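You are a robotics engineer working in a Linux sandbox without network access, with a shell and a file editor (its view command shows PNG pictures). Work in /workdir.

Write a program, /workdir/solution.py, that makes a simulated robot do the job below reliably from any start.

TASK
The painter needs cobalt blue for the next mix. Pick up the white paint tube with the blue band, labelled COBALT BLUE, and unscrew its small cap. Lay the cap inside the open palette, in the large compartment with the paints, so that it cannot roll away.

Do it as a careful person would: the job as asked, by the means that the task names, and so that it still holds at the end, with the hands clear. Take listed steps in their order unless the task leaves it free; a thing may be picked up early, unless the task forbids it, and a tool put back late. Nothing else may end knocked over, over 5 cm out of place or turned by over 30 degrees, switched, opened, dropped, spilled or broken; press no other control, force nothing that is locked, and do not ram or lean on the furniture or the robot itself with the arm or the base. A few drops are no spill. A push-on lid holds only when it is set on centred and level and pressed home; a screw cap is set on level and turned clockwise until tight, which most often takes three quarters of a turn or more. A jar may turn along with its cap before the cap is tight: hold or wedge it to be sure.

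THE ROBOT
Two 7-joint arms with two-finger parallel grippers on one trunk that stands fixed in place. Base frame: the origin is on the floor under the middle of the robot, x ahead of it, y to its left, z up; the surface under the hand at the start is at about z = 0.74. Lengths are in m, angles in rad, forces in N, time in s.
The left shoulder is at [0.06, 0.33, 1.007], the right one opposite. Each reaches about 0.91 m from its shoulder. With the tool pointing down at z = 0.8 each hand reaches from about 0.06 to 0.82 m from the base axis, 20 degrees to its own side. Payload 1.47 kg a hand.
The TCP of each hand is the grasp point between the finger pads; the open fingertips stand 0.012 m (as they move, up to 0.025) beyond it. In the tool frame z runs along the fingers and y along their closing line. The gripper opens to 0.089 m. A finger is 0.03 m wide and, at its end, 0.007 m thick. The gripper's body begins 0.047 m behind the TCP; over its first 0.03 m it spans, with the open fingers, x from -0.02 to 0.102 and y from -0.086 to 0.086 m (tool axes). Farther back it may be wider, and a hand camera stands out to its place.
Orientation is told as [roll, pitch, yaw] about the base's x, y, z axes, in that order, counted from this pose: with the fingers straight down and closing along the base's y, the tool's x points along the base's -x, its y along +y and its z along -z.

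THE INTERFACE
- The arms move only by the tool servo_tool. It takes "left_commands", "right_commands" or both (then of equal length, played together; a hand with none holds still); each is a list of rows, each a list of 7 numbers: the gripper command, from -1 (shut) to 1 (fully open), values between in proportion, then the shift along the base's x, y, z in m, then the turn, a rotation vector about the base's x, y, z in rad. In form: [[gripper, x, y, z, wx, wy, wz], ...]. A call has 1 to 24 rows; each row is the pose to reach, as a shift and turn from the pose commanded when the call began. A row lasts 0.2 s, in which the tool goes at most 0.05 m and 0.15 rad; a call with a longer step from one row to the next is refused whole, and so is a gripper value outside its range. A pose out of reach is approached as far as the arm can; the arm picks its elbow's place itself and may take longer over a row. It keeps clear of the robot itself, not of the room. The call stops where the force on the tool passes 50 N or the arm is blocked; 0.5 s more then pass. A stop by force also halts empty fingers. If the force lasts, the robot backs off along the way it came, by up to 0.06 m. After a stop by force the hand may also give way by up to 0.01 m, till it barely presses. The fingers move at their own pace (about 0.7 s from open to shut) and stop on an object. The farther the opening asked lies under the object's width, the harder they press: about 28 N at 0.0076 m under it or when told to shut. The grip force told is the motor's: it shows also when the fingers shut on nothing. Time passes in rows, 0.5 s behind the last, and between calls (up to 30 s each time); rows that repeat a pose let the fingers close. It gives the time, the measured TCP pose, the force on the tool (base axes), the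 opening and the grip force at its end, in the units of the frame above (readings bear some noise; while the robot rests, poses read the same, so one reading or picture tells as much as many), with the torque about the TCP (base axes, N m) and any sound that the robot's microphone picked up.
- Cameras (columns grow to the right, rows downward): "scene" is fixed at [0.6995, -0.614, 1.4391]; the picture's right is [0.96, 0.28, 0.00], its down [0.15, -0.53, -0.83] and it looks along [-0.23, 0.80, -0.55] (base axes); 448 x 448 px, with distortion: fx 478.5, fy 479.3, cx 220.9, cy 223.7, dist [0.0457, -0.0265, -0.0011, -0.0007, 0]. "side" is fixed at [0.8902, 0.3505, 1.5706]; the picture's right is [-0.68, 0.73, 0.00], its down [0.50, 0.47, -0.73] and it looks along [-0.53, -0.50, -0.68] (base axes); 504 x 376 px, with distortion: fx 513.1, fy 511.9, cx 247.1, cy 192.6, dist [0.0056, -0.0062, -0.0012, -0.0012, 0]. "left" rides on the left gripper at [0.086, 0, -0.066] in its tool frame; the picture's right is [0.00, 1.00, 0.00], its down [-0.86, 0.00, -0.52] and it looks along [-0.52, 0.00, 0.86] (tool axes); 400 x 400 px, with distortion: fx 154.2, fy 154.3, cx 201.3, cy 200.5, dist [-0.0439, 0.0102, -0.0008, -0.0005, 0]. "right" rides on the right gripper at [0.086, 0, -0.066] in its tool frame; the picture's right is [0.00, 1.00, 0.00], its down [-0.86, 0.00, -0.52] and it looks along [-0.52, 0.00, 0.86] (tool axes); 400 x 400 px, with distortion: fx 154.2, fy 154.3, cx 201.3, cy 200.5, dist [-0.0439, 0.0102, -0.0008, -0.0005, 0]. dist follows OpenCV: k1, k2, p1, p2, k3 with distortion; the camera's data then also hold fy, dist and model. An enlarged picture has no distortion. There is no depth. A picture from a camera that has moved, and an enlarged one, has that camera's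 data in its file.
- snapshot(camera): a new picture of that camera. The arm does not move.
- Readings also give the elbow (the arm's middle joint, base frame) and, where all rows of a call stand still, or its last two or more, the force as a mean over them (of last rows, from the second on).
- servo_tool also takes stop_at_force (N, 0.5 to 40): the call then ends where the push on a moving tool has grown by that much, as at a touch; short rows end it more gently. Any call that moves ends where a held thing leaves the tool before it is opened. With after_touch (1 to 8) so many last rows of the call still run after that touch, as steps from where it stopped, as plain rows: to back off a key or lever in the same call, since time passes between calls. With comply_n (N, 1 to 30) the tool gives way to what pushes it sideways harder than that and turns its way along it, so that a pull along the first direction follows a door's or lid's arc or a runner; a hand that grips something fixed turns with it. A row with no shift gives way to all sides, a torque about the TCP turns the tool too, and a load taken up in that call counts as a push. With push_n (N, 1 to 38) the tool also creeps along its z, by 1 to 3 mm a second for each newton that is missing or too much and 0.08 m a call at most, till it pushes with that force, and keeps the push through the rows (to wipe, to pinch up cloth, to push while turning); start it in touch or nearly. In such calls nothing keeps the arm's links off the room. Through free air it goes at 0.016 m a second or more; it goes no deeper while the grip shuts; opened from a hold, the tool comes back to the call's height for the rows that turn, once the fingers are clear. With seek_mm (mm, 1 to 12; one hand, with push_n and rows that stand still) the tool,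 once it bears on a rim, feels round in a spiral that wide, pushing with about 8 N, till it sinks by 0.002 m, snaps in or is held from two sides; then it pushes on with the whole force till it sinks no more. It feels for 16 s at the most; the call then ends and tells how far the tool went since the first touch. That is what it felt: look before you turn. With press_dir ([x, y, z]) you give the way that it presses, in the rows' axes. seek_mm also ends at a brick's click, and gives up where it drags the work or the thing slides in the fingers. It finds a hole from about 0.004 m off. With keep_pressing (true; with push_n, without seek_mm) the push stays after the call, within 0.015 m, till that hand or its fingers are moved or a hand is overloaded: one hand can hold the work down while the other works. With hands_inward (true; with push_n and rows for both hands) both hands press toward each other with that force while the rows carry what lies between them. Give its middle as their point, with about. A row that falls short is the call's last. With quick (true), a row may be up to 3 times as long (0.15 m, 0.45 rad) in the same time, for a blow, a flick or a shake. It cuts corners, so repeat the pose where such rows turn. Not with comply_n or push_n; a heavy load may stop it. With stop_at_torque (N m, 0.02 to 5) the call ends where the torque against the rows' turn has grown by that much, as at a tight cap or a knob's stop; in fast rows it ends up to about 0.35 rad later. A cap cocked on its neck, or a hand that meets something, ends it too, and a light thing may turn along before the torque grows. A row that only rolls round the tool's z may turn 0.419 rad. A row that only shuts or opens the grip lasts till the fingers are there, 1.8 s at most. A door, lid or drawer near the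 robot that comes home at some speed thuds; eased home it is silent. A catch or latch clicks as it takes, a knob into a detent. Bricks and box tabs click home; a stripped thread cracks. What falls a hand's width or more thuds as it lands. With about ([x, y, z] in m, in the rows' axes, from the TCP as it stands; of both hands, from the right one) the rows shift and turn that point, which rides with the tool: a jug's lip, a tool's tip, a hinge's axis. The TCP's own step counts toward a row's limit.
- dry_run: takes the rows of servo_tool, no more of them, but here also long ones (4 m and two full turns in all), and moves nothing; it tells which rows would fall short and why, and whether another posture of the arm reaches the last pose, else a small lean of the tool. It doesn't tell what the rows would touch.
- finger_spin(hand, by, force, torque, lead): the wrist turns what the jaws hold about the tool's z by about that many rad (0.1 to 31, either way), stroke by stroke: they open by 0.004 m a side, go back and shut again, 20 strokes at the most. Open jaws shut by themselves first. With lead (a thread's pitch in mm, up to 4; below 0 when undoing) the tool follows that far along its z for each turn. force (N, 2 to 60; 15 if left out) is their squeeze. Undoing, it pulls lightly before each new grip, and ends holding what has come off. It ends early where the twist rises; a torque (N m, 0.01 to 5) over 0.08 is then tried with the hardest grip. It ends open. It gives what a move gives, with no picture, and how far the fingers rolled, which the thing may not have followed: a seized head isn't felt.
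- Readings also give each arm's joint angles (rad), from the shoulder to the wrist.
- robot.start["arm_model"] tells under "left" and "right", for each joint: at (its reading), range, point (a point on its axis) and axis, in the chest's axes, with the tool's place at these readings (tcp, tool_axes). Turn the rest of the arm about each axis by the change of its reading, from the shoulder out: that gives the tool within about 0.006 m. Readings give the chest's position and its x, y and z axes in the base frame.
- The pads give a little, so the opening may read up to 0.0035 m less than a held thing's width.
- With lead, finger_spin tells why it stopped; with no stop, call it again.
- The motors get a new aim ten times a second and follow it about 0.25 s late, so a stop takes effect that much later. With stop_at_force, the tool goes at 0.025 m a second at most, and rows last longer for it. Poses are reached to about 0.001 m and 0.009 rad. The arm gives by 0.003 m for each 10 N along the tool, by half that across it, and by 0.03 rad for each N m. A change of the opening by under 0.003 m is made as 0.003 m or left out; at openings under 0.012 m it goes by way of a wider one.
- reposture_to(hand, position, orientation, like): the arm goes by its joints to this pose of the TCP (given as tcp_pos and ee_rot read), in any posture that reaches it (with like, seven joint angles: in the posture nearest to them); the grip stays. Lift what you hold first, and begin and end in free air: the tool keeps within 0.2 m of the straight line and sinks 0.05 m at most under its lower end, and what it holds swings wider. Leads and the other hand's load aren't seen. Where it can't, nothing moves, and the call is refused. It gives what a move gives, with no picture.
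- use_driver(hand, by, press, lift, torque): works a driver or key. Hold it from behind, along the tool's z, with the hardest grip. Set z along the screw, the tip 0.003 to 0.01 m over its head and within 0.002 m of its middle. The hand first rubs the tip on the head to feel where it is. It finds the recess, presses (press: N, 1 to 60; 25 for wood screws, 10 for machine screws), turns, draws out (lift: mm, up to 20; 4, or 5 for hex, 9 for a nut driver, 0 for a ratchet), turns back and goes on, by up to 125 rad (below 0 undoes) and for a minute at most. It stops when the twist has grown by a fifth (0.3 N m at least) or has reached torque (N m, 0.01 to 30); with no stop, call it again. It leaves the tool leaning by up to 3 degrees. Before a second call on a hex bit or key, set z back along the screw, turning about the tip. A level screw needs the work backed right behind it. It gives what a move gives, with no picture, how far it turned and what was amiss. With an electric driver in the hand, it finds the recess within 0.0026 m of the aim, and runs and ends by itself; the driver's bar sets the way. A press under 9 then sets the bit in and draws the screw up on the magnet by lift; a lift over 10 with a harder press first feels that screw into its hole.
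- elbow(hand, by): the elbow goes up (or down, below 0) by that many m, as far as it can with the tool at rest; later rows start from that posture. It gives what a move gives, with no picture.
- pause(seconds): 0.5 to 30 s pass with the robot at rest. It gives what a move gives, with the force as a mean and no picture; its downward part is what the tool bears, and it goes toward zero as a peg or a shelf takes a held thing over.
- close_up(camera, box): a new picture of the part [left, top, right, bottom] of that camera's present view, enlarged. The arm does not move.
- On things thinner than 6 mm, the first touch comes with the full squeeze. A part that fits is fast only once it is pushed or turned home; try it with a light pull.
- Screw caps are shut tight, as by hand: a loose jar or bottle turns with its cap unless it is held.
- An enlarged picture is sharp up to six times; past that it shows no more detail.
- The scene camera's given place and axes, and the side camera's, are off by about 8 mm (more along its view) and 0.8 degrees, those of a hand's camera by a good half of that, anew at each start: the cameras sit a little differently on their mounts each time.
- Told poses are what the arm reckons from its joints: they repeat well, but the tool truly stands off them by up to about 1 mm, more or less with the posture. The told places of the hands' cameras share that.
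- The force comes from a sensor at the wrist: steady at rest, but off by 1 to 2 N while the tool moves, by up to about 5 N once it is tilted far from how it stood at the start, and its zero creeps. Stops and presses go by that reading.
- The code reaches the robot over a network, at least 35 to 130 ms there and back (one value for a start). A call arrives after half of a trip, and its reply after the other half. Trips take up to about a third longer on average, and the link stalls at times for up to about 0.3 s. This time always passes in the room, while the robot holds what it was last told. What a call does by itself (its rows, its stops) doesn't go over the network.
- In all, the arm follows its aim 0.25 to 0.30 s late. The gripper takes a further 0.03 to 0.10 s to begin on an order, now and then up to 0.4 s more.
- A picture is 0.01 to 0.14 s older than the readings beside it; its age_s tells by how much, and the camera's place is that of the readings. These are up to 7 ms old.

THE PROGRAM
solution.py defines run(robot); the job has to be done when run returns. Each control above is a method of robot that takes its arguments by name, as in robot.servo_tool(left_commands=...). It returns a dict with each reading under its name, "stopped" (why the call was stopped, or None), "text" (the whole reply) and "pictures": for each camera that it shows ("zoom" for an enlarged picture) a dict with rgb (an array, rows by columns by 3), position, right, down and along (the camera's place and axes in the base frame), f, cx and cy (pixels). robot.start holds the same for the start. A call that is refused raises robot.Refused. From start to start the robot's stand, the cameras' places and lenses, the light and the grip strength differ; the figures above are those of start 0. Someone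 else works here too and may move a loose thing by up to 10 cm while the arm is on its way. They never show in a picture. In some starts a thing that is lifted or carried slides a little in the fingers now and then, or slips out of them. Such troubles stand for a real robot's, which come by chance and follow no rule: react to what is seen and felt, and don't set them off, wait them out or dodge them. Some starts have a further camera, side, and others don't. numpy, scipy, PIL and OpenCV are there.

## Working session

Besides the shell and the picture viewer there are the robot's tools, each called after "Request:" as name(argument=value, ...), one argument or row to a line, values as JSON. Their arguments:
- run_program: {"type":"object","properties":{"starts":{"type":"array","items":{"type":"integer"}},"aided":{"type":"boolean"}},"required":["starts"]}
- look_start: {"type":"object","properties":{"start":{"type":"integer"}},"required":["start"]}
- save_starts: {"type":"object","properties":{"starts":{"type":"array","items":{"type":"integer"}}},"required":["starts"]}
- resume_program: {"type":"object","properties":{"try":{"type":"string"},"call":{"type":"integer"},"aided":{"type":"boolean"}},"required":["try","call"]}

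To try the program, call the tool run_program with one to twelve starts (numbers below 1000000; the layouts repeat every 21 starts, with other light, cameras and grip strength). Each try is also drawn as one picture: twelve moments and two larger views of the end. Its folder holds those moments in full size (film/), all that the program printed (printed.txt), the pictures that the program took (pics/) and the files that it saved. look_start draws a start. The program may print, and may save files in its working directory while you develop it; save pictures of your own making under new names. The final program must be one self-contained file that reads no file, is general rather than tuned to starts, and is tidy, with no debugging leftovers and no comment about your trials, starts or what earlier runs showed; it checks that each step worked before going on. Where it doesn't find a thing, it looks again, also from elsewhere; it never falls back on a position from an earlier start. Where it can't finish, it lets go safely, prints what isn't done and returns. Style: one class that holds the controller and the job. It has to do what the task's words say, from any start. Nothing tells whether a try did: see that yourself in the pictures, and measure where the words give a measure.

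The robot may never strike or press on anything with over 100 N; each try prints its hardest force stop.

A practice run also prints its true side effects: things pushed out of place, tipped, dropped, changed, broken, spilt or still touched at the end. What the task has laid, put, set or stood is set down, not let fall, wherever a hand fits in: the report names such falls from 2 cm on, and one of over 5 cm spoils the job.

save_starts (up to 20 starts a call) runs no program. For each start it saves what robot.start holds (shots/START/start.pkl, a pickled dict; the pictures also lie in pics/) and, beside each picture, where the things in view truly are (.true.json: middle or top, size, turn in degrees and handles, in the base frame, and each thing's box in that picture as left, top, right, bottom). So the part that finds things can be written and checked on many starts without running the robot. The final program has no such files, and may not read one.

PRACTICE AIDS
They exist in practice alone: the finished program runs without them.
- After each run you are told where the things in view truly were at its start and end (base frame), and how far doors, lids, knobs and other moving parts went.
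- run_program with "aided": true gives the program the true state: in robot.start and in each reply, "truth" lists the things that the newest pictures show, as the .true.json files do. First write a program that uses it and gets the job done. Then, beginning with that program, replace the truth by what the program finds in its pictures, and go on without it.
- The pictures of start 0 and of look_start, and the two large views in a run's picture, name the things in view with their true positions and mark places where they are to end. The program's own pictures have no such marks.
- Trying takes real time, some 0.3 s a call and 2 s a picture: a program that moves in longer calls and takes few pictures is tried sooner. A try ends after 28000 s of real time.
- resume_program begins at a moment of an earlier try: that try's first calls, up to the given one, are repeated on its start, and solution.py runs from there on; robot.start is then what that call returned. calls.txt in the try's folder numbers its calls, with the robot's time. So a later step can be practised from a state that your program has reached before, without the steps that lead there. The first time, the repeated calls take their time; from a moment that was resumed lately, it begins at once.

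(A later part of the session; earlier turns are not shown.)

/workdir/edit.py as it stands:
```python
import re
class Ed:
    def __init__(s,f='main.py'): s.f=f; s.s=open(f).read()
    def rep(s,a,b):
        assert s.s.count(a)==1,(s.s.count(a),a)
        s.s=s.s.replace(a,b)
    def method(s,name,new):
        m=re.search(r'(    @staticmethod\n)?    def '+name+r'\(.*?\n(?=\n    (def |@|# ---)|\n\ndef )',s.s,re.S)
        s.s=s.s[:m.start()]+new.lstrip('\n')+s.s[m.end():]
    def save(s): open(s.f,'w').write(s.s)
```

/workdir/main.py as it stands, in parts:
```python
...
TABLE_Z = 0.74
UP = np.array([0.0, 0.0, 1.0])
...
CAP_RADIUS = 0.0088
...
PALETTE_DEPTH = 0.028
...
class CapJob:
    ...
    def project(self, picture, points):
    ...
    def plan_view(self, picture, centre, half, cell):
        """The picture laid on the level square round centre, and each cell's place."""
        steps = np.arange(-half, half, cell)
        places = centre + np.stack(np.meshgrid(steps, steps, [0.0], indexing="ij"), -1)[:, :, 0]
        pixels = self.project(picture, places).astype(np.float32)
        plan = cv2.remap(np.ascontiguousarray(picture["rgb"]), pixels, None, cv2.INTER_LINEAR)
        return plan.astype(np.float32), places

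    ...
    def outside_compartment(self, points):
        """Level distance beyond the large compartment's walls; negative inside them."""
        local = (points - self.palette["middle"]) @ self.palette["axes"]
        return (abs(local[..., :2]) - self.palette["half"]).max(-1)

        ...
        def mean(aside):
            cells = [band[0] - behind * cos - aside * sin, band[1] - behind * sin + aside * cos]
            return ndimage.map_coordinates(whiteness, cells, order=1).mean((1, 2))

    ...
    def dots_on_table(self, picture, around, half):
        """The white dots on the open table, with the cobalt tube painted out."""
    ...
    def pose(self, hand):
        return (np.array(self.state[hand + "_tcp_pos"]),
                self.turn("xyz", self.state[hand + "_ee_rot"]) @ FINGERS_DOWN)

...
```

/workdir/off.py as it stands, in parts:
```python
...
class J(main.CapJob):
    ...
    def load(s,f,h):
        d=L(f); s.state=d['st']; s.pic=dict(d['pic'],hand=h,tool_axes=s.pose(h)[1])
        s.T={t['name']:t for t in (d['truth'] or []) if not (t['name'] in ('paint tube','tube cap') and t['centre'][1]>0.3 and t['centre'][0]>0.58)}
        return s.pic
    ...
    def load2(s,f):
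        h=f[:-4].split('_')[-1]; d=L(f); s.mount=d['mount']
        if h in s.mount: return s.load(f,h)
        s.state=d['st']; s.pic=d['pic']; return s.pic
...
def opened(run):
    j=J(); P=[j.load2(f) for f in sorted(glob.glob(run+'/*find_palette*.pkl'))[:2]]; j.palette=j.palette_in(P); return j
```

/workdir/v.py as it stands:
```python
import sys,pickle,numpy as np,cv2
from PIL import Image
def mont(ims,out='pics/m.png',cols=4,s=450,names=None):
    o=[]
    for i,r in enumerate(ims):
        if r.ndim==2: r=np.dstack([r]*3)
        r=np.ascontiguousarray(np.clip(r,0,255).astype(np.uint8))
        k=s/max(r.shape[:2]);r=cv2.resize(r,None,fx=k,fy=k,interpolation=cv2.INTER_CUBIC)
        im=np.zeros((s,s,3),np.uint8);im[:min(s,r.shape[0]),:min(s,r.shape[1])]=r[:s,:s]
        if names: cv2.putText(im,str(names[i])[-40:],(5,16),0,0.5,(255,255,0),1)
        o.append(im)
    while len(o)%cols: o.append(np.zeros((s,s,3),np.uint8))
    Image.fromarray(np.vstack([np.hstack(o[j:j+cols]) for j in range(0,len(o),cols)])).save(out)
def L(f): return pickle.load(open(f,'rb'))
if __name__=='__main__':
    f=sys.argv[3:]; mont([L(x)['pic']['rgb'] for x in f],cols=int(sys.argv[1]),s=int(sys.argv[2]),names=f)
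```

```bash
cd /workdir; python3 - <<'E'
import pickle,glob,numpy as np
s=pickle.load(open('shots/1/start.pkl','rb'))
for h in ('left','right'):
    m=s['arm_model'][h]
    print(h,{k:v for k,v in m.items()})
for r in ('012_start1','012_start3','013_start16','014_start14'):
  for f in sorted(glob.glob('runs/%s/*.pkl'%r)):
    h=f[:-4].split('_')[-1]
    if h in('left','right') and 'calib' not in f:
        st=pickle.load(open(f,'rb'))['st']; print(f[5:],st[h+'_tcp_pos'],st[h+'_joint angles'])
E
```

```text
left {'at': [1.19817, -0.55693, -0.45361, 1.79193, -0.244, 1.85371, -2.40419], 'range': [[-3.05433, 3.05433], [-2.02458, 2.05949], [-3.05433, 3.05433], [-0.05236, 3.15905], [-3.05433, 3.05433], [-1.65806, 3.10669], [-3.05433, 3.05433]], 'point': [[0.06, 0.33, 0.0], [0.06, 0.33, 0.0], [0.0036, 0.4743, 0.2487], [0.0396, 0.4453, 0.2737], [0.2804, 0.252, 0.4409], [0.2804, 0.252, 0.4409], [0.3366, 0.2011, 0.3438]], 'axis': [[0.0, 0.0, -1.0], [0.9314, 0.364, 0.0], [0.1924, -0.4924, -0.8489], [0.7018, 0.6736, -0.2316], [-0.7114, 0.6458, -0.2774], [0.672, 0.7405, 0.0005], [0.001, -0.0016, 1.0]], 'slides': [False, False, False, False, False, False, False], 'tcp': [0.3364, 0.2013, 0.194], 'tool_axes': [[-1.0, -0.0004, 0.001], [-0.0004, 1.0, 0.0016], [-0.001, 0.0016, -1.0]]}
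right {'at': [0.9074, -0.28763, -0.24278, 1.764, -0.07016, 1.65771, -2.47313], 'range': [[-3.05433, 3.05433], [-2.02458, 2.05949], [-3.05433, 3.05433], [-0.05236, 3.15905], [-3.05433, 3.05433], [-1.65806, 3.10669], [-3.05433, 3.05433]], 'point': [[0.06, -0.33, 0.0], [0.06, -0.33, 0.0], [0.0088, -0.3955, 0.281], [0.0489, -0.3647, 0.2954], [0.3148, -0.1616, 0.4019], [0.3148, -0.1616, 0.4019], [0.3745, -0.1147, 0.3049]], 'axis': [[0.0, 0.0, 1.0], [-0.7879, 0.6159, 0.0], [-0.1747, -0.2235, 0.9589], [-0.6227, 0.7794, 0.0682], [0.782, 0.6173, 0.0861], [-0.6195, 0.785, -0.0017], [0.0004, -0.0018, -1.0]], 'slides': [False, False, False, False, False, False, False], 'tcp': [0.3745, -0.115, 0.1551], 'tool_axes': [[-1.0, 0.0005, -0.0004], [0.0005, 1.0, -0.0018], [0.0004, -0.0018, -1.0]]}
012_start1/02_find_palette_left.pkl [0.62, 0.1207, 1.1504] [0.674, -0.08, -0.305, 1.904, -0.042, 0.614, 0.024]
012_start1/04_find_palette_left.pkl [0.6302, -0.0808, 1.1299] [0.826, 0.298, -0.237, 1.51, 0.11, 0.641, -0.056]
012_start1/05_search_table_right.pkl [0.4196, 0.0194, 0.9794] [0.548, 0.267, 0.346, 1.663, -0.251, 1.433, 2.527]
012_start1/07_straddle_tube_right.pkl [0.4316, 0.0808, 0.8696] [0.522, 0.403, 0.353, 1.829, -0.166, 0.941, 2.503]
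012_start1/08_straddle_tube_right.pkl [0.4304, 0.0808, 0.8103] [0.546, 0.49, 0.318, 1.887, -0.202, 0.789, 2.546]
012_start1/09_straddle_tube_right.pkl [0.4301, 0.0807, 0.7673] [0.574, 0.574, 0.284, 1.892, -0.237, 0.707, 2.571]
012_start1/10_held_tube_right.pkl [0.4389, -0.0001, 0.8452] [-0.475, 0.346, 1.084, 2.367, 0.979, 0.37, 1.208]
012_start1/11_straddle_cap_left.pkl [0.4405, 0.07, 0.9051] [1.25, -0.077, -0.864, 2.423, 0.981, 0.738, -0.372]
012_start1/12_straddle_cap_left.pkl [0.4399, 0.0568, 0.8856] [1.265, 0.01, -0.852, 2.412, 1.117, 0.733, -0.457]
012_start1/13_straddle_cap_left.pkl [0.44, 0.0561, 0.8855] [1.171, 0.016, -0.757, 2.407, 1.11, 0.742, 2.688]
012_start1/14_straddle_cap_left.pkl [0.4385, 0.0424, 0.8688] [1.178, 0.087, -0.731, 2.391, 1.208, 0.742, 2.628]
012_start1/15_lay_cap_left.pkl [0.6683, -0.061, 0.9672] [0.445, 0.51, 0.154, 1.609, -0.265, 0.431, 0.271]
012_start1/16_cap_in_palette_left.pkl [0.6689, -0.0134, 1.0511] [0.326, 0.319, 0.211, 1.707, -0.183, 0.426, 0.15]
012_start3/02_find_palette_left.pkl [0.6199, 0.1195, 1.1507] [0.595, -0.079, -0.227, 1.906, -0.037, 0.611, 0.03]
012_start3/04_find_palette_left.pkl [0.6303, -0.0788, 1.1293] [0.754, 0.291, -0.155, 1.511, 0.073, 0.644, -0.047]
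012_start3/05_search_table_right.pkl [0.4199, 0.0198, 0.9796] [0.759, 0.257, 0.105, 1.662, -0.194, 1.426, 2.473]
012_start3/07_straddle_tube_right.pkl [0.4826, 0.0276, 0.8702] [0.679, 0.377, 0.026, 1.836, -0.012, 0.929, 2.272]
012_start3/08_straddle_tube_right.pkl [0.4804, 0.0317, 0.8103] [0.688, 0.475, 0.024, 1.878, -0.016, 0.785, 2.283]
012_start3/09_straddle_tube_right.pkl [0.4801, 0.032, 0.7673] [0.695, 0.559, 0.017, 1.89, -0.014, 0.691, 2.292]
012_start3/10_held_tube_right.pkl [0.4406, 0.0005, 0.8457] [0.133, 0.201, 0.44, 2.33, 1.229, 0.557, 1.058]
012_start3/11_straddle_cap_left.pkl [0.4406, 0.0713, 0.9066] [1.044, -0.07, -0.663, 2.421, 0.99, 0.75, -0.37]
012_start3/12_straddle_cap_left.pkl [0.441, 0.0554, 0.8848] [1.061, 0.019, -0.644, 2.402, 1.096, 0.737, -0.435]
012_start3/13_straddle_cap_left.pkl [0.4419, 0.0563, 0.8856] [0.988, 0.019, -0.576, 2.398, 1.094, 0.745, 2.705]
012_start3/14_straddle_cap_left.pkl [0.4394, 0.0404, 0.8671] [1.002, 0.087, -0.548, 2.384, 1.192, 0.726, 2.648]
012_start3/15_lay_cap_left.pkl [0.6734, -0.1115, 0.9675] [0.524, 0.625, 0.14, 1.424, -0.251, 0.499, 0.25]
012_start3/16_cap_in_palette_left.pkl [0.7166, -0.0669, 1.0491] [0.419, 0.572, 0.173, 1.33, -0.192, 0.552, 0.141]
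013_start16/02_find_palette_left.pkl [0.6196, 0.1202, 1.1505] [0.412, -0.077, -0.051, 1.906, -0.005, 0.614, 0.003]
013_start16/04_find_palette_left.pkl [0.6304, -0.0814, 1.1291] [0.545, 0.295, 0.094, 1.508, -0.042, 0.641, 0.026]
013_start16/05_search_table_right.pkl [0.4192, 0.0203, 0.9799] [0.656, 0.258, 0.223, 1.663, -0.22, 1.428, 2.498]
013_start16/07_straddle_tube_right.pkl [0.4294, 0.0332, 0.871] [0.572, 0.274, 0.218, 1.99, -0.073, 0.887, 2.405]
013_start16/08_straddle_tube_right.pkl [0.4285, 0.0321, 0.8084] [0.627, 0.375, 0.155, 2.051, -0.082, 0.716, 2.409]
013_start16/09_straddle_tube_right.pkl [0.4296, 0.0322, 0.7672] [0.641, 0.468, 0.138, 2.049, -0.101, 0.632, 2.421]
013_start16/10_held_tube_right.pkl [0.4353, 0.0003, 0.8443] [0.037, 0.201, 0.546, 2.346, 1.222, 0.532, 1.063]
013_start16/11_straddle_cap_left.pkl [0.4362, 0.0695, 0.9047] [0.745, -0.063, -0.361, 2.429, 1.011, 0.763, -0.379]
013_start16/12_straddle_cap_left.pkl [0.4362, 0.0551, 0.8862] [0.681, 0.002, -0.258, 2.416, 1.096, 0.735, 2.7]
013_start16/13_straddle_cap_left.pkl [0.4359, 0.0549, 0.8854] [0.634, 0.0, -0.208, 2.419, 1.098, 0.724, -0.44]
013_start16/14_straddle_cap_left.pkl [0.4344, 0.041, 0.8676] [0.651, 0.059, -0.183, 2.405, 1.173, 0.689, -0.483]
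013_start16/15_lay_cap_left.pkl [0.6655, -0.1095, 0.9681] [0.431, 0.606, 0.258, 1.466, -0.375, 0.494, 0.332]
013_start16/16_cap_in_palette_left.pkl [0.6662, -0.0666, 1.0515] [0.321, 0.415, 0.309, 1.576, -0.291, 0.475, 0.222]
014_start14/02_find_palette_left.pkl [0.6202, 0.1196, 1.1498] [0.782, -0.084, -0.41, 1.909, -0.054, 0.607, 0.035]
014_start14/04_find_palette_left.pkl [0.63, -0.0794, 1.1308] [0.897, 0.304, -0.326, 1.504, 0.155, 0.654, -0.089]
014_start14/05_table_views_right.pkl [0.42, 0.0601, 0.9797] [0.799, 0.365, 0.115, 1.511, -0.188, 1.471, 2.519]
014_start14/07_straddle_tube_right.pkl [0.4276, 0.0271, 0.8698] [0.668, 0.253, 0.108, 2.019, -0.037, 0.869, 2.363]
014_start14/08_straddle_tube_right.pkl [0.4294, 0.0309, 0.8103] [0.726, 0.368, 0.051, 2.049, -0.03, 0.723, 2.36]
014_start14/09_straddle_tube_right.pkl [0.4293, 0.0307, 0.767] [0.733, 0.463, 0.044, 2.053, -0.038, 0.632, 2.367]
014_start14/10_table_views_right.pkl [0.4198, 0.0596, 0.9801] [0.73, 0.368, 0.204, 1.51, -0.223, 1.478, 2.545]
014_start14/12_straddle_tube_right.pkl [0.5342, 0.0266, 0.8698] [0.517, 0.511, 0.157, 1.637, -0.096, 1.002, 2.304]
014_start14/13_straddle_tube_right.pkl [0.5341, 0.0273, 0.8101] [0.522, 0.597, 0.145, 1.686, -0.098, 0.866, 2.311]
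014_start14/14_straddle_tube_right.pkl [0.5344, 0.028, 0.7673] [0.541, 0.672, 0.124, 1.698, -0.112, 0.777, 2.332]
014_start14/15_held_tube_right.pkl [0.4397, 0.0106, 0.837] [-0.213, 0.309, 0.833, 2.325, 1.121, 0.424, 1.115]
014_start14/16_straddle_cap_left.pkl [0.4398, 0.0805, 0.8969] [1.677, -0.19, -1.295, 2.456, 0.85, 0.646, -0.307]
014_start14/17_straddle_cap_left.pkl [0.4397, 0.0642, 0.8741] [1.606, 0.089, -1.222, 2.41, 1.18, 0.801, 2.627]
014_start14/18_straddle_cap_left.pkl [0.4405, 0.0644, 0.8744] [1.449, 0.056, -1.056, 2.416, 1.154, 0.764, -0.499]
014_start14/19_straddle_cap_left.pkl [0.4409, 0.0523, 0.8591] [1.484, 0.168, -1.075, 2.391, 1.279, 0.813, -0.565]
014_start14/20_cap_in_palette_left.pkl [0.6696, -0.0649, 1.0504] [-1.833, -1.656, 0.949, 1.496, 2.133, 1.595, -0.522]
014_start14/21_cap_in_palette_left.pkl [0.6292, -0.1342, 1.0802] [-1.773, -1.625, 0.878, 1.388, 2.086, 1.587, -0.37]
014_start14/22_table_views_right.pkl [0.4202, 0.0593, 0.9799] [0.578, 0.386, 0.396, 1.508, -0.29, 1.491, 2.587]
014_start14/23_table_views_left.pkl [0.42, -0.0293, 0.9799] [-1.36, -1.693, 0.932, 1.721, 1.375, 2.059, 0.831]
014_start14/24_pick_cap_left.pkl [0.5764, 0.0534, 0.8048] [-1.625, -0.826, 2.117, 1.998, 0.904, 0.511, -3.06]
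014_start14/25_pick_cap_left.pkl [0.5707, 0.052, 0.8041] [-1.62, -0.803, 2.131, 2.018, 0.881, 0.489, -3.053]
014_start14/26_cap_in_palette_left.pkl [0.6692, -0.0654, 1.0499] [-1.684, -0.822, 1.861, 1.487, 1.145, 0.794, -0.569]
```

```bash
cd /workdir; cp main.py main_v2.py; cat > e1.py <<'E'
from edit import Ed
e=Ed()
e.rep('''BRUSH_SLOT = 0.044
''','''BRUSH_SLOT = 0.044
CHEST_HALF = np.array([0.115, 0.2])     # of what it stands on, round the large compartment
''')
e.method('behind_palette','''
    def beyond_chest(self, points):
        """Level distances beyond the chest's front or back, and beyond its sides."""
        return abs((points - self.palette["middle"]) @ self.palette["axes"][:, :2]) - CHEST_HALF

    def behind_chest(self, picture, points):
        """Whether the palette or its chest is in the line of sight to points on the table."""
        eye = self.eye(picture)
        hidden = False
        for height in np.linspace(TABLE_Z + 0.04, self.palette["middle"][2] + PALETTE_DEPTH, 4):
            passing = eye + (points - eye) * (height - eye[2]) / (points[..., 2:] - eye[2])
            hidden |= self.beyond_chest(passing).max(-1) < 0
        return hidden
''')
e.s=e.s.replace('behind_palette','behind_chest')
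e.method('white_dots','''
    def white_dots(self, picture, centre, half, brightness=np.min):
        """For each place on a surface, by how much a cap-sized white ball outshines all round it.

        With brightness np.max, strong colours beside the ball count against it too.
        """
        _, places = self.plan_view(picture, centre + 0.008 * UP, half, max(0.001, half / 250))
        ray = places - self.eye(picture)
        across = np.cross(ray, picture["down"])
        middle = self.project(picture, places)
        u, v = (self.project(picture, places + CAP_RADIUS * self.unit(way)) - middle
                for way in (across, np.cross(ray, across)))

        def circle(image, radius, count, outside):
            image = cv2.GaussianBlur(np.float32(image), (0, 0), 0.7)
            return [cv2.remap(image, np.float32(middle + radius * (np.cos(a) * u + np.sin(a) * v)),
                              None, cv2.INTER_LINEAR, borderValue=outside)
                    for a in np.arange(count) * 2 * np.pi / count]

        rgb = picture["rgb"]
        rgb = rgb / np.median(rgb / (rgb.mean(2, keepdims=True) + 1), (0, 1))
        ball = np.mean(circle(rgb.min(2), 0.3, 3, 0) + circle(rgb.min(2), 0.75, 9, 0), 0)
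        beside = np.max(circle(brightness(rgb, 2), 1.8, 20, 255), 0)
        beside = np.maximum(beside, 0.8 * np.median(rgb[:200]))
        return np.log((ball + 25) / (beside + 25)), places
''')
e.rep('''    def pointing_down(''','''    @staticmethod
    def unit(vectors):
        return vectors / (np.linalg.norm(vectors, axis=-1, keepdims=True) + 1e-12)

    def pointing_down(''')
e.rep('''        steps /= np.linalg.norm(steps, axis=-1, keepdims=True) + 1e-9
''','''        steps = self.unit(steps)
''')
e.save()
E
python3 e1.py; cat > t9.py <<'E'
from off import *
import sys
for run in sorted(glob.glob('runs/01[234]_*')):
    fs=sorted(glob.glob(run+'/*.pkl'))
    k=[i for i,f in enumerate(fs) if 'cap_in_palette' in f]
    if not k: continue
    j=opened(run); mid=j.palette['middle']
    for f in fs[k[0]:]:
        if 'calib' in f or 'lay_cap' in f: continue
        p=j.load2(f); T=[t['centre'] for t in L(f)['truth'] or [] if t['name']=='tube cap' and not(t['centre'][1]>0.3 and t['centre'][0]>0.58)]
        t0=time.time()
        if 'cap_in_palette' in f:
            before=np.maximum(*(j.white_dots(q,mid,0.17)[0] for q in j.palette['pictures'])); before=np.maximum(main.ndimage.maximum_filter(before,13),0)
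            d,pl=j.white_dots(p,mid,0.17); d=np.where(j.outside_compartment(pl)<-0.01,d-before,-1)
        elif 'pick_cap' in f:
            q,Q=j.pose(p['hand']); d,pl=j.dots_on_table(p,q+0.06*Q[:,2],0.07)
        else:
            if 'hand' in p: p['rgb']=p['rgb'][:235]
            d,pl=j.dots_on_table(p,(0.6,0),0.62)
        b=pl.reshape(-1,3)[d.argmax()]; d2=np.where(np.linalg.norm(pl-b,axis=2)>0.03,d,-1); b2=pl.reshape(-1,3)[d2.argmax()]
        print(f[5:],'best %.2f'%d.max(),b[:2].round(3),'2nd %.2f'%d2.max(),b2[:2].round(3),'truth',T,'at truth %.2f'%d[np.linalg.norm((pl-T[0])[...,:2],axis=2)<0.012].max(initial=-9) if T else '', '%.1fs'%(time.time()-t0))
E
python3 t9.py
```

```text
012_start1/16_cap_in_palette_left.pkl best 0.50 [ 0.787 -0.057] 2nd 0.13 [ 0.793 -0.089] truth [[0.786, -0.062, 0.903]] at truth 0.50 0.2s
012_start3/16_cap_in_palette_left.pkl best 0.43 [ 0.782 -0.111] 2nd 0.08 [ 0.755 -0.097] truth [[0.785, -0.11, 0.903]] at truth 0.43 0.2s
012_start8/16_cap_in_palette_left.pkl best 0.58 [ 0.784 -0.106] 2nd 0.17 [ 0.665 -0.014] truth [[0.783, -0.108, 0.903]] at truth 0.58 0.2s
013_start10/20_cap_in_palette_left.pkl best 0.11 [0.666 0.019] 2nd 0.08 [ 0.704 -0.047] truth []  0.2s
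013_start10/21_cap_in_palette_left.pkl best 0.17 [ 0.807 -0.123] 2nd 0.08 [0.709 0.019] truth []  0.2s
013_start10/22_search_table_right.pkl best 0.17 [0.345 0.027] 2nd 0.03 [ 0.255 -0.012] truth []  0.7s
013_start10/23_pick_cap_right.pkl best 0.00 [0.648 0.017] 2nd 0.00 [ 0.651 -0.018] truth []  0.4s
013_start10/24_cap_in_palette_right.pkl best 0.14 [0.754 0.023] 2nd 0.08 [ 0.74  -0.048] truth []  0.2s
013_start10/25_cap_in_palette_right.pkl best 0.12 [0.752 0.019] 2nd 0.12 [0.808 0.036] truth []  0.2s
013_start10/26_search_table_right.pkl best 0.16 [0.345 0.027] 2nd 0.04 [ 0.513 -0.139] truth []  0.7s
013_start10/27_pick_cap_right.pkl best 0.00 [0.65  0.017] 2nd 0.00 [ 0.653 -0.018] truth []  0.1s
013_start10/28_cap_in_palette_right.pkl best 0.14 [0.757 0.021] 2nd 0.12 [ 0.843 -0.09 ] truth []  0.2s
013_start10/29_cap_in_palette_right.pkl best 0.09 [0.757 0.018] 2nd 0.06 [ 0.745 -0.053] truth []  0.2s
013_start10/30_search_table_right.pkl best 0.17 [0.345 0.03 ] 2nd 0.03 [ 0.258 -0.012] truth []  0.6s
013_start10/31_pick_cap_right.pkl best 0.00 [0.649 0.024] 2nd 0.00 [ 0.652 -0.012] truth []  0.1s
013_start10/32_pick_cap_right.pkl best 0.00 [0.649 0.022] 2nd 0.00 [ 0.652 -0.013] truth []  0.1s
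013_start10/33_cap_in_palette_right.pkl best 0.14 [0.757 0.021] 2nd 0.10 [ 0.843 -0.09 ] truth []  0.2s
013_start10/34_cap_in_palette_right.pkl best 0.08 [ 0.745 -0.052] 2nd 0.08 [0.757 0.017] truth []  0.2s
013_start10/35_search_table_right.pkl best 0.19 [0.345 0.03 ] 2nd 0.03 [ 0.513 -0.136] truth []  0.7s
013_start10/36_pick_cap_right.pkl best 0.00 [0.649 0.026] 2nd 0.00 [ 0.652 -0.009] truth []  0.0s
013_start10/37_cap_in_palette_right.pkl best 0.12 [0.761 0.022] 2nd 0.11 [0.815 0.038] truth []  0.2s
013_start10/38_cap_in_palette_right.pkl best 0.11 [0.759 0.018] 2nd 0.09 [0.815 0.035] truth []  0.2s
013_start10/39_search_table_right.pkl best 0.15 [0.345 0.027] 2nd 0.03 [ 0.513 -0.141] truth []  0.6s
013_start10/40_pick_cap_right.pkl best 0.00 [0.649 0.017] 2nd 0.00 [ 0.652 -0.019] truth []  0.0s
013_start10/41_cap_in_palette_right.pkl best 0.12 [0.76  0.021] 2nd 0.11 [ 0.847 -0.09 ] truth []  0.2s
013_start10/42_cap_in_palette_right.pkl best 0.12 [0.76  0.018] 2nd 0.11 [0.816 0.036] truth []  0.2s
013_start10/43_search_table_right.pkl best 0.18 [0.342 0.027] 2nd 0.03 [0.263 0.027] truth []  0.7s
013_start10/44_pick_cap_right.pkl best 0.00 [0.65  0.012] 2nd 0.00 [ 0.653 -0.023] truth []  0.0s
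013_start10/45_cap_in_palette_right.pkl best 0.13 [ 0.848 -0.09 ] 2nd 0.12 [0.761 0.021] truth []  0.2s
013_start10/46_cap_in_palette_right.pkl best 0.10 [0.761 0.018] 2nd 0.10 [0.816 0.036] truth []  0.2s
013_start10/47_search_table_right.pkl best 0.17 [0.342 0.027] 2nd 0.02 [ 0.513 -0.139] truth []  0.6s
013_start10/48_pick_cap_right.pkl best 0.00 [0.65  0.016] 2nd 0.00 [ 0.653 -0.019] truth []  0.0s
013_start12/16_cap_in_palette_left.pkl best 0.50 [ 0.78  -0.057] 2nd 0.07 [ 0.697 -0.048] truth [[0.779, -0.056, 0.903]] at truth 0.50 0.2s
013_start13/16_cap_in_palette_left.pkl best 0.44 [ 0.779 -0.105] 2nd 0.09 [ 0.667 -0.028] truth [[0.778, -0.107, 0.903]] at truth 0.44 0.2s
013_start14/16_cap_in_palette_left.pkl best 0.52 [ 0.784 -0.107] 2nd 0.07 [ 0.699 -0.097] truth [[0.782, -0.108, 0.903]] at truth 0.52 0.2s
013_start15/16_cap_in_palette_left.pkl best 0.48 [ 0.788 -0.109] 2nd 0.11 [ 0.794 -0.141] truth [[0.785, -0.113, 0.903]] at truth 0.48 0.2s
013_start16/16_cap_in_palette_left.pkl best 0.44 [ 0.782 -0.109] 2nd 0.09 [ 0.792 -0.143] truth [[0.782, -0.112, 0.903]] at truth 0.44 0.2s
014_start12/25_cap_in_palette_left.pkl best 0.09 [ 0.696 -0.047] 2nd 0.06 [0.666 0.022] truth [[0.584, 0.158, 0.746]] at truth -9.00 0.2s
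014_start12/26_cap_in_palette_left.pkl best 0.12 [ 0.695 -0.049] 2nd 0.12 [ 0.808 -0.124] truth [[0.584, 0.158, 0.746]] at truth -9.00 0.2s
014_start12/27_table_views_right.pkl best 0.03 [ 0.516 -0.131] 2nd 0.03 [ 0.258 -0.01 ] truth [[0.584, 0.158, 0.746]] at truth -0.17 0.6s
014_start12/28_table_views_left.pkl best 0.49 [0.585 0.159] 2nd 0.04 [ 0.506 -0.077] truth [[0.584, 0.158, 0.746]] at truth 0.49 0.7s
014_start12/29_table_views_right.pkl best 0.02 [ 0.424 -0.342] 2nd 0.01 [ 0.486 -0.295] truth [[0.584, 0.158, 0.746]] at truth -2.42 0.5s
014_start12/30_table_views_left.pkl best 0.64 [0.583 0.156] 2nd 0.04 [0.456 0.322] truth [[0.584, 0.158, 0.746]] at truth 0.64 0.5s
014_start12/31_pick_cap_left.pkl best 0.78 [0.586 0.157] 2nd 0.02 [0.518 0.212] truth [[0.584, 0.158, 0.746]] at truth 0.78 0.0s
014_start12/32_cap_in_palette_left.pkl best 0.08 [ 0.696 -0.047] 2nd 0.05 [ 0.792 -0.093] truth [[0.442, -0.412, 0.749]] at truth -9.00 0.2s
014_start12/33_cap_in_palette_left.pkl best 0.14 [ 0.809 -0.122] 2nd 0.11 [ 0.695 -0.049] truth [[0.442, -0.412, 0.749]] at truth -9.00 0.2s
014_start12/34_table_views_right.pkl best 0.04 [ 0.516 -0.134] 2nd 0.03 [ 0.258 -0.01 ] truth []  0.6s
014_start12/35_table_views_left.pkl best 0.05 [ 0.506 -0.077] 2nd 0.03 [0.392 0.136] truth [[0.442, -0.412, 0.749]] at truth -2.42 0.6s
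014_start12/36_table_views_right.pkl best 0.90 [ 0.441 -0.409] 2nd 0.02 [ 0.424 -0.342] truth [[0.442, -0.412, 0.749]] at truth 0.90 0.6s
014_start12/37_table_views_left.pkl best 0.04 [0.459 0.325] 2nd 0.02 [0.503 0.102] truth [[0.442, -0.412, 0.749]] at truth -2.42 0.6s
014_start12/38_table_views_scene.pkl best 0.77 [ 0.451 -0.409] 2nd 0.16 [-0.02  -0.335] truth [[0.442, -0.412, 0.749]] at truth 0.77 0.7s
014_start14/20_cap_in_palette_left.pkl best 0.08 [ 0.709 -0.094] 2nd 0.08 [ 0.811 -0.168] truth [[0.598, 0.051, 0.746]] at truth -1.00 0.2s
014_start14/21_cap_in_palette_left.pkl best 0.07 [ 0.811 -0.17 ] 2nd 0.06 [ 0.708 -0.098] truth [[0.598, 0.051, 0.746]] at truth -1.00 0.2s
014_start14/22_table_views_right.pkl best 0.81 [0.598 0.052] 2nd 0.04 [ 0.516 -0.184] truth [[0.598, 0.051, 0.746]] at truth 0.81 0.7s
014_start14/23_table_views_left.pkl best 0.74 [0.6   0.055] 2nd 0.04 [0.3   0.052] truth [[0.598, 0.051, 0.746]] at truth 0.74 0.6s
014_start14/24_pick_cap_left.pkl best 0.62 [0.594 0.054] 2nd -0.05 [0.531 0.117] truth [[0.598, 0.051, 0.746]] at truth 0.62 0.0s
014_start14/25_pick_cap_left.pkl best 0.72 [0.595 0.054] 2nd -0.04 [0.529 0.117] truth [[0.598, 0.051, 0.746]] at truth 0.72 0.0s
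014_start14/26_cap_in_palette_left.pkl best 0.41 [ 0.768 -0.126] 2nd 0.08 [ 0.81  -0.169] truth [[0.767, -0.129, 0.903]] at truth 0.41 0.2s
014_start15/25_cap_in_palette_left.pkl best 0.07 [ 0.793 -0.141] 2nd 0.05 [ 0.707 -0.096] truth []  0.2s
014_start15/26_cap_in_palette_left.pkl best 0.13 [ 0.809 -0.171] 2nd 0.03 [ 0.707 -0.099] truth []  0.2s
014_start15/27_table_views_right.pkl best 0.05 [ 0.516 -0.181] 2nd 0.04 [0.233 0.042] truth [[0.351, 0.327, 0.746]] at truth -2.42 0.7s
014_start15/28_table_views_left.pkl best 0.24 [0.347 0.327] 2nd 0.05 [0.297 0.05 ] truth [[0.351, 0.327, 0.746]] at truth 0.24 0.7s
014_start15/29_table_views_right.pkl best 0.03 [ 0.483 -0.345] 2nd 0.01 [ 0.709 -0.365] truth [[0.351, 0.327, 0.746]] at truth -2.42 0.6s
014_start15/30_table_views_left.pkl best 0.35 [0.35  0.327] 2nd 0.02 [0.454 0.278] truth [[0.351, 0.327, 0.746]] at truth 0.35 0.4s
014_start15/31_pick_cap_left.pkl best 0.45 [0.354 0.328] 2nd -0.01 [0.299 0.363] truth [[0.351, 0.327, 0.746]] at truth 0.45 0.1s
014_start9/25_cap_in_palette_left.pkl best 0.09 [ 0.749 -0.096] 2nd 0.06 [ 0.808 -0.121] truth [[0.698, -0.296, 0.749]] at truth -9.00 0.2s
014_start9/26_cap_in_palette_left.pkl best 0.13 [ 0.747 -0.099] 2nd 0.11 [ 0.86  -0.173] truth [[0.698, -0.296, 0.749]] at truth -9.00 0.2s
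014_start9/27_table_views_right.pkl best 0.03 [ 0.57  -0.186] 2nd 0.02 [ 0.312 -0.02 ] truth []  0.7s
014_start9/28_table_views_left.pkl best 0.65 [ 0.699 -0.295] 2nd 0.05 [0.285 0.047] truth [[0.698, -0.296, 0.749]] at truth 0.65 0.7s
014_start9/29_table_views_right.pkl best 0.83 [ 0.702 -0.298] 2nd 0.03 [ 0.116 -0.347] truth [[0.698, -0.296, 0.749]] at truth 0.83 0.4s
014_start9/30_pick_cap_right.pkl best 0.56 [ 0.702 -0.294] 2nd -0.02 [ 0.671 -0.267] truth [[0.698, -0.296, 0.749]] at truth 0.56 0.0s
014_start9/31_cap_in_palette_right.pkl best 0.06 [ 0.748 -0.097] 2nd 0.02 [ 0.762 -0.027] truth [[0.698, -0.296, 0.749]] at truth -9.00 0.2s
014_start9/32_cap_in_palette_right.pkl best 0.03 [ 0.744 -0.098] 2nd 0.02 [ 0.809 -0.083] truth [[0.698, -0.296, 0.749]] at truth -9.00 0.2s
014_start9/33_table_views_right.pkl best 0.03 [ 0.565 -0.184] 2nd 0.02 [ 0.555 -0.124] truth []  0.6s
014_start9/34_table_views_left.pkl best 0.65 [ 0.699 -0.295] 2nd 0.03 [0.285 0.047] truth []  0.7s
014_start9/35_table_views_right.pkl best 0.82 [ 0.702 -0.298] 2nd 0.02 [ 0.565 -0.188] truth [[0.698, -0.296, 0.749]] at truth 0.82 0.4s
014_start9/36_pick_cap_right.pkl best 0.57 [ 0.702 -0.293] 2nd -0.03 [ 0.667 -0.267] truth [[0.698, -0.296, 0.749]] at truth 0.57 0.1s
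014_start9/37_cap_in_palette_right.pkl best 0.06 [ 0.748 -0.097] 2nd 0.04 [ 0.762 -0.027] truth [[0.698, -0.296, 0.749]] at truth -9.00 0.2s
014_start9/38_cap_in_palette_right.pkl best 0.05 [ 0.745 -0.099] 2nd 0.03 [ 0.875 -0.202] truth [[0.698, -0.296, 0.749]] at truth -9.00 0.2s
014_start9/39_table_views_right.pkl best 0.04 [ 0.565 -0.184] 2nd 0.02 [ 0.315 -0.02 ] truth []  0.6s
014_start9/40_table_views_left.pkl best 0.61 [ 0.699 -0.295] 2nd 0.03 [0.285 0.047] truth [[0.698, -0.296, 0.749]] at truth 0.61 0.7s
014_start9/41_table_views_right.pkl best 0.83 [ 0.702 -0.295] 2nd 0.01 [ 0.327 -0.404] truth [[0.698, -0.296, 0.749]] at truth 0.83 0.4s
014_start9/42_pick_cap_right.pkl best 0.59 [ 0.702 -0.294] 2nd -0.03 [ 0.67  -0.267] truth [[0.698, -0.296, 0.749]] at truth 0.59 0.1s
014_start9/43_cap_in_palette_right.pkl best 0.07 [ 0.748 -0.096] 2nd 0.05 [ 0.762 -0.027] truth [[0.698, -0.296, 0.749]] at truth -9.00 0.2s
014_start9/44_cap_in_palette_right.pkl best 0.06 [ 0.745 -0.097] 2nd 0.03 [ 0.761 -0.03 ] truth [[0.698, -0.296, 0.749]] at truth -9.00 0.2s
014_start9/45_table_views_right.pkl best 0.04 [ 0.565 -0.184] 2nd 0.02 [ 0.555 -0.124] truth []  0.6s
014_start9/46_table_views_left.pkl best 0.61 [ 0.699 -0.295] 2nd 0.03 [0.285 0.047] truth []  0.8s
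014_start9/47_table_views_right.pkl best 0.88 [ 0.702 -0.298] 2nd 0.02 [ 0.585 -0.34 ] truth [[0.698, -0.296, 0.749]] at truth 0.88 0.4s
014_start9/48_table_views_left.pkl best 0.05 [0.067 0.389] 2nd 0.02 [0.575 0.174] truth []  0.9s
014_start9/49_table_views_scene.pkl best 0.02 [0.268 0.04 ] 2nd 0.01 [0.278 0.122] truth []  0.8s
```

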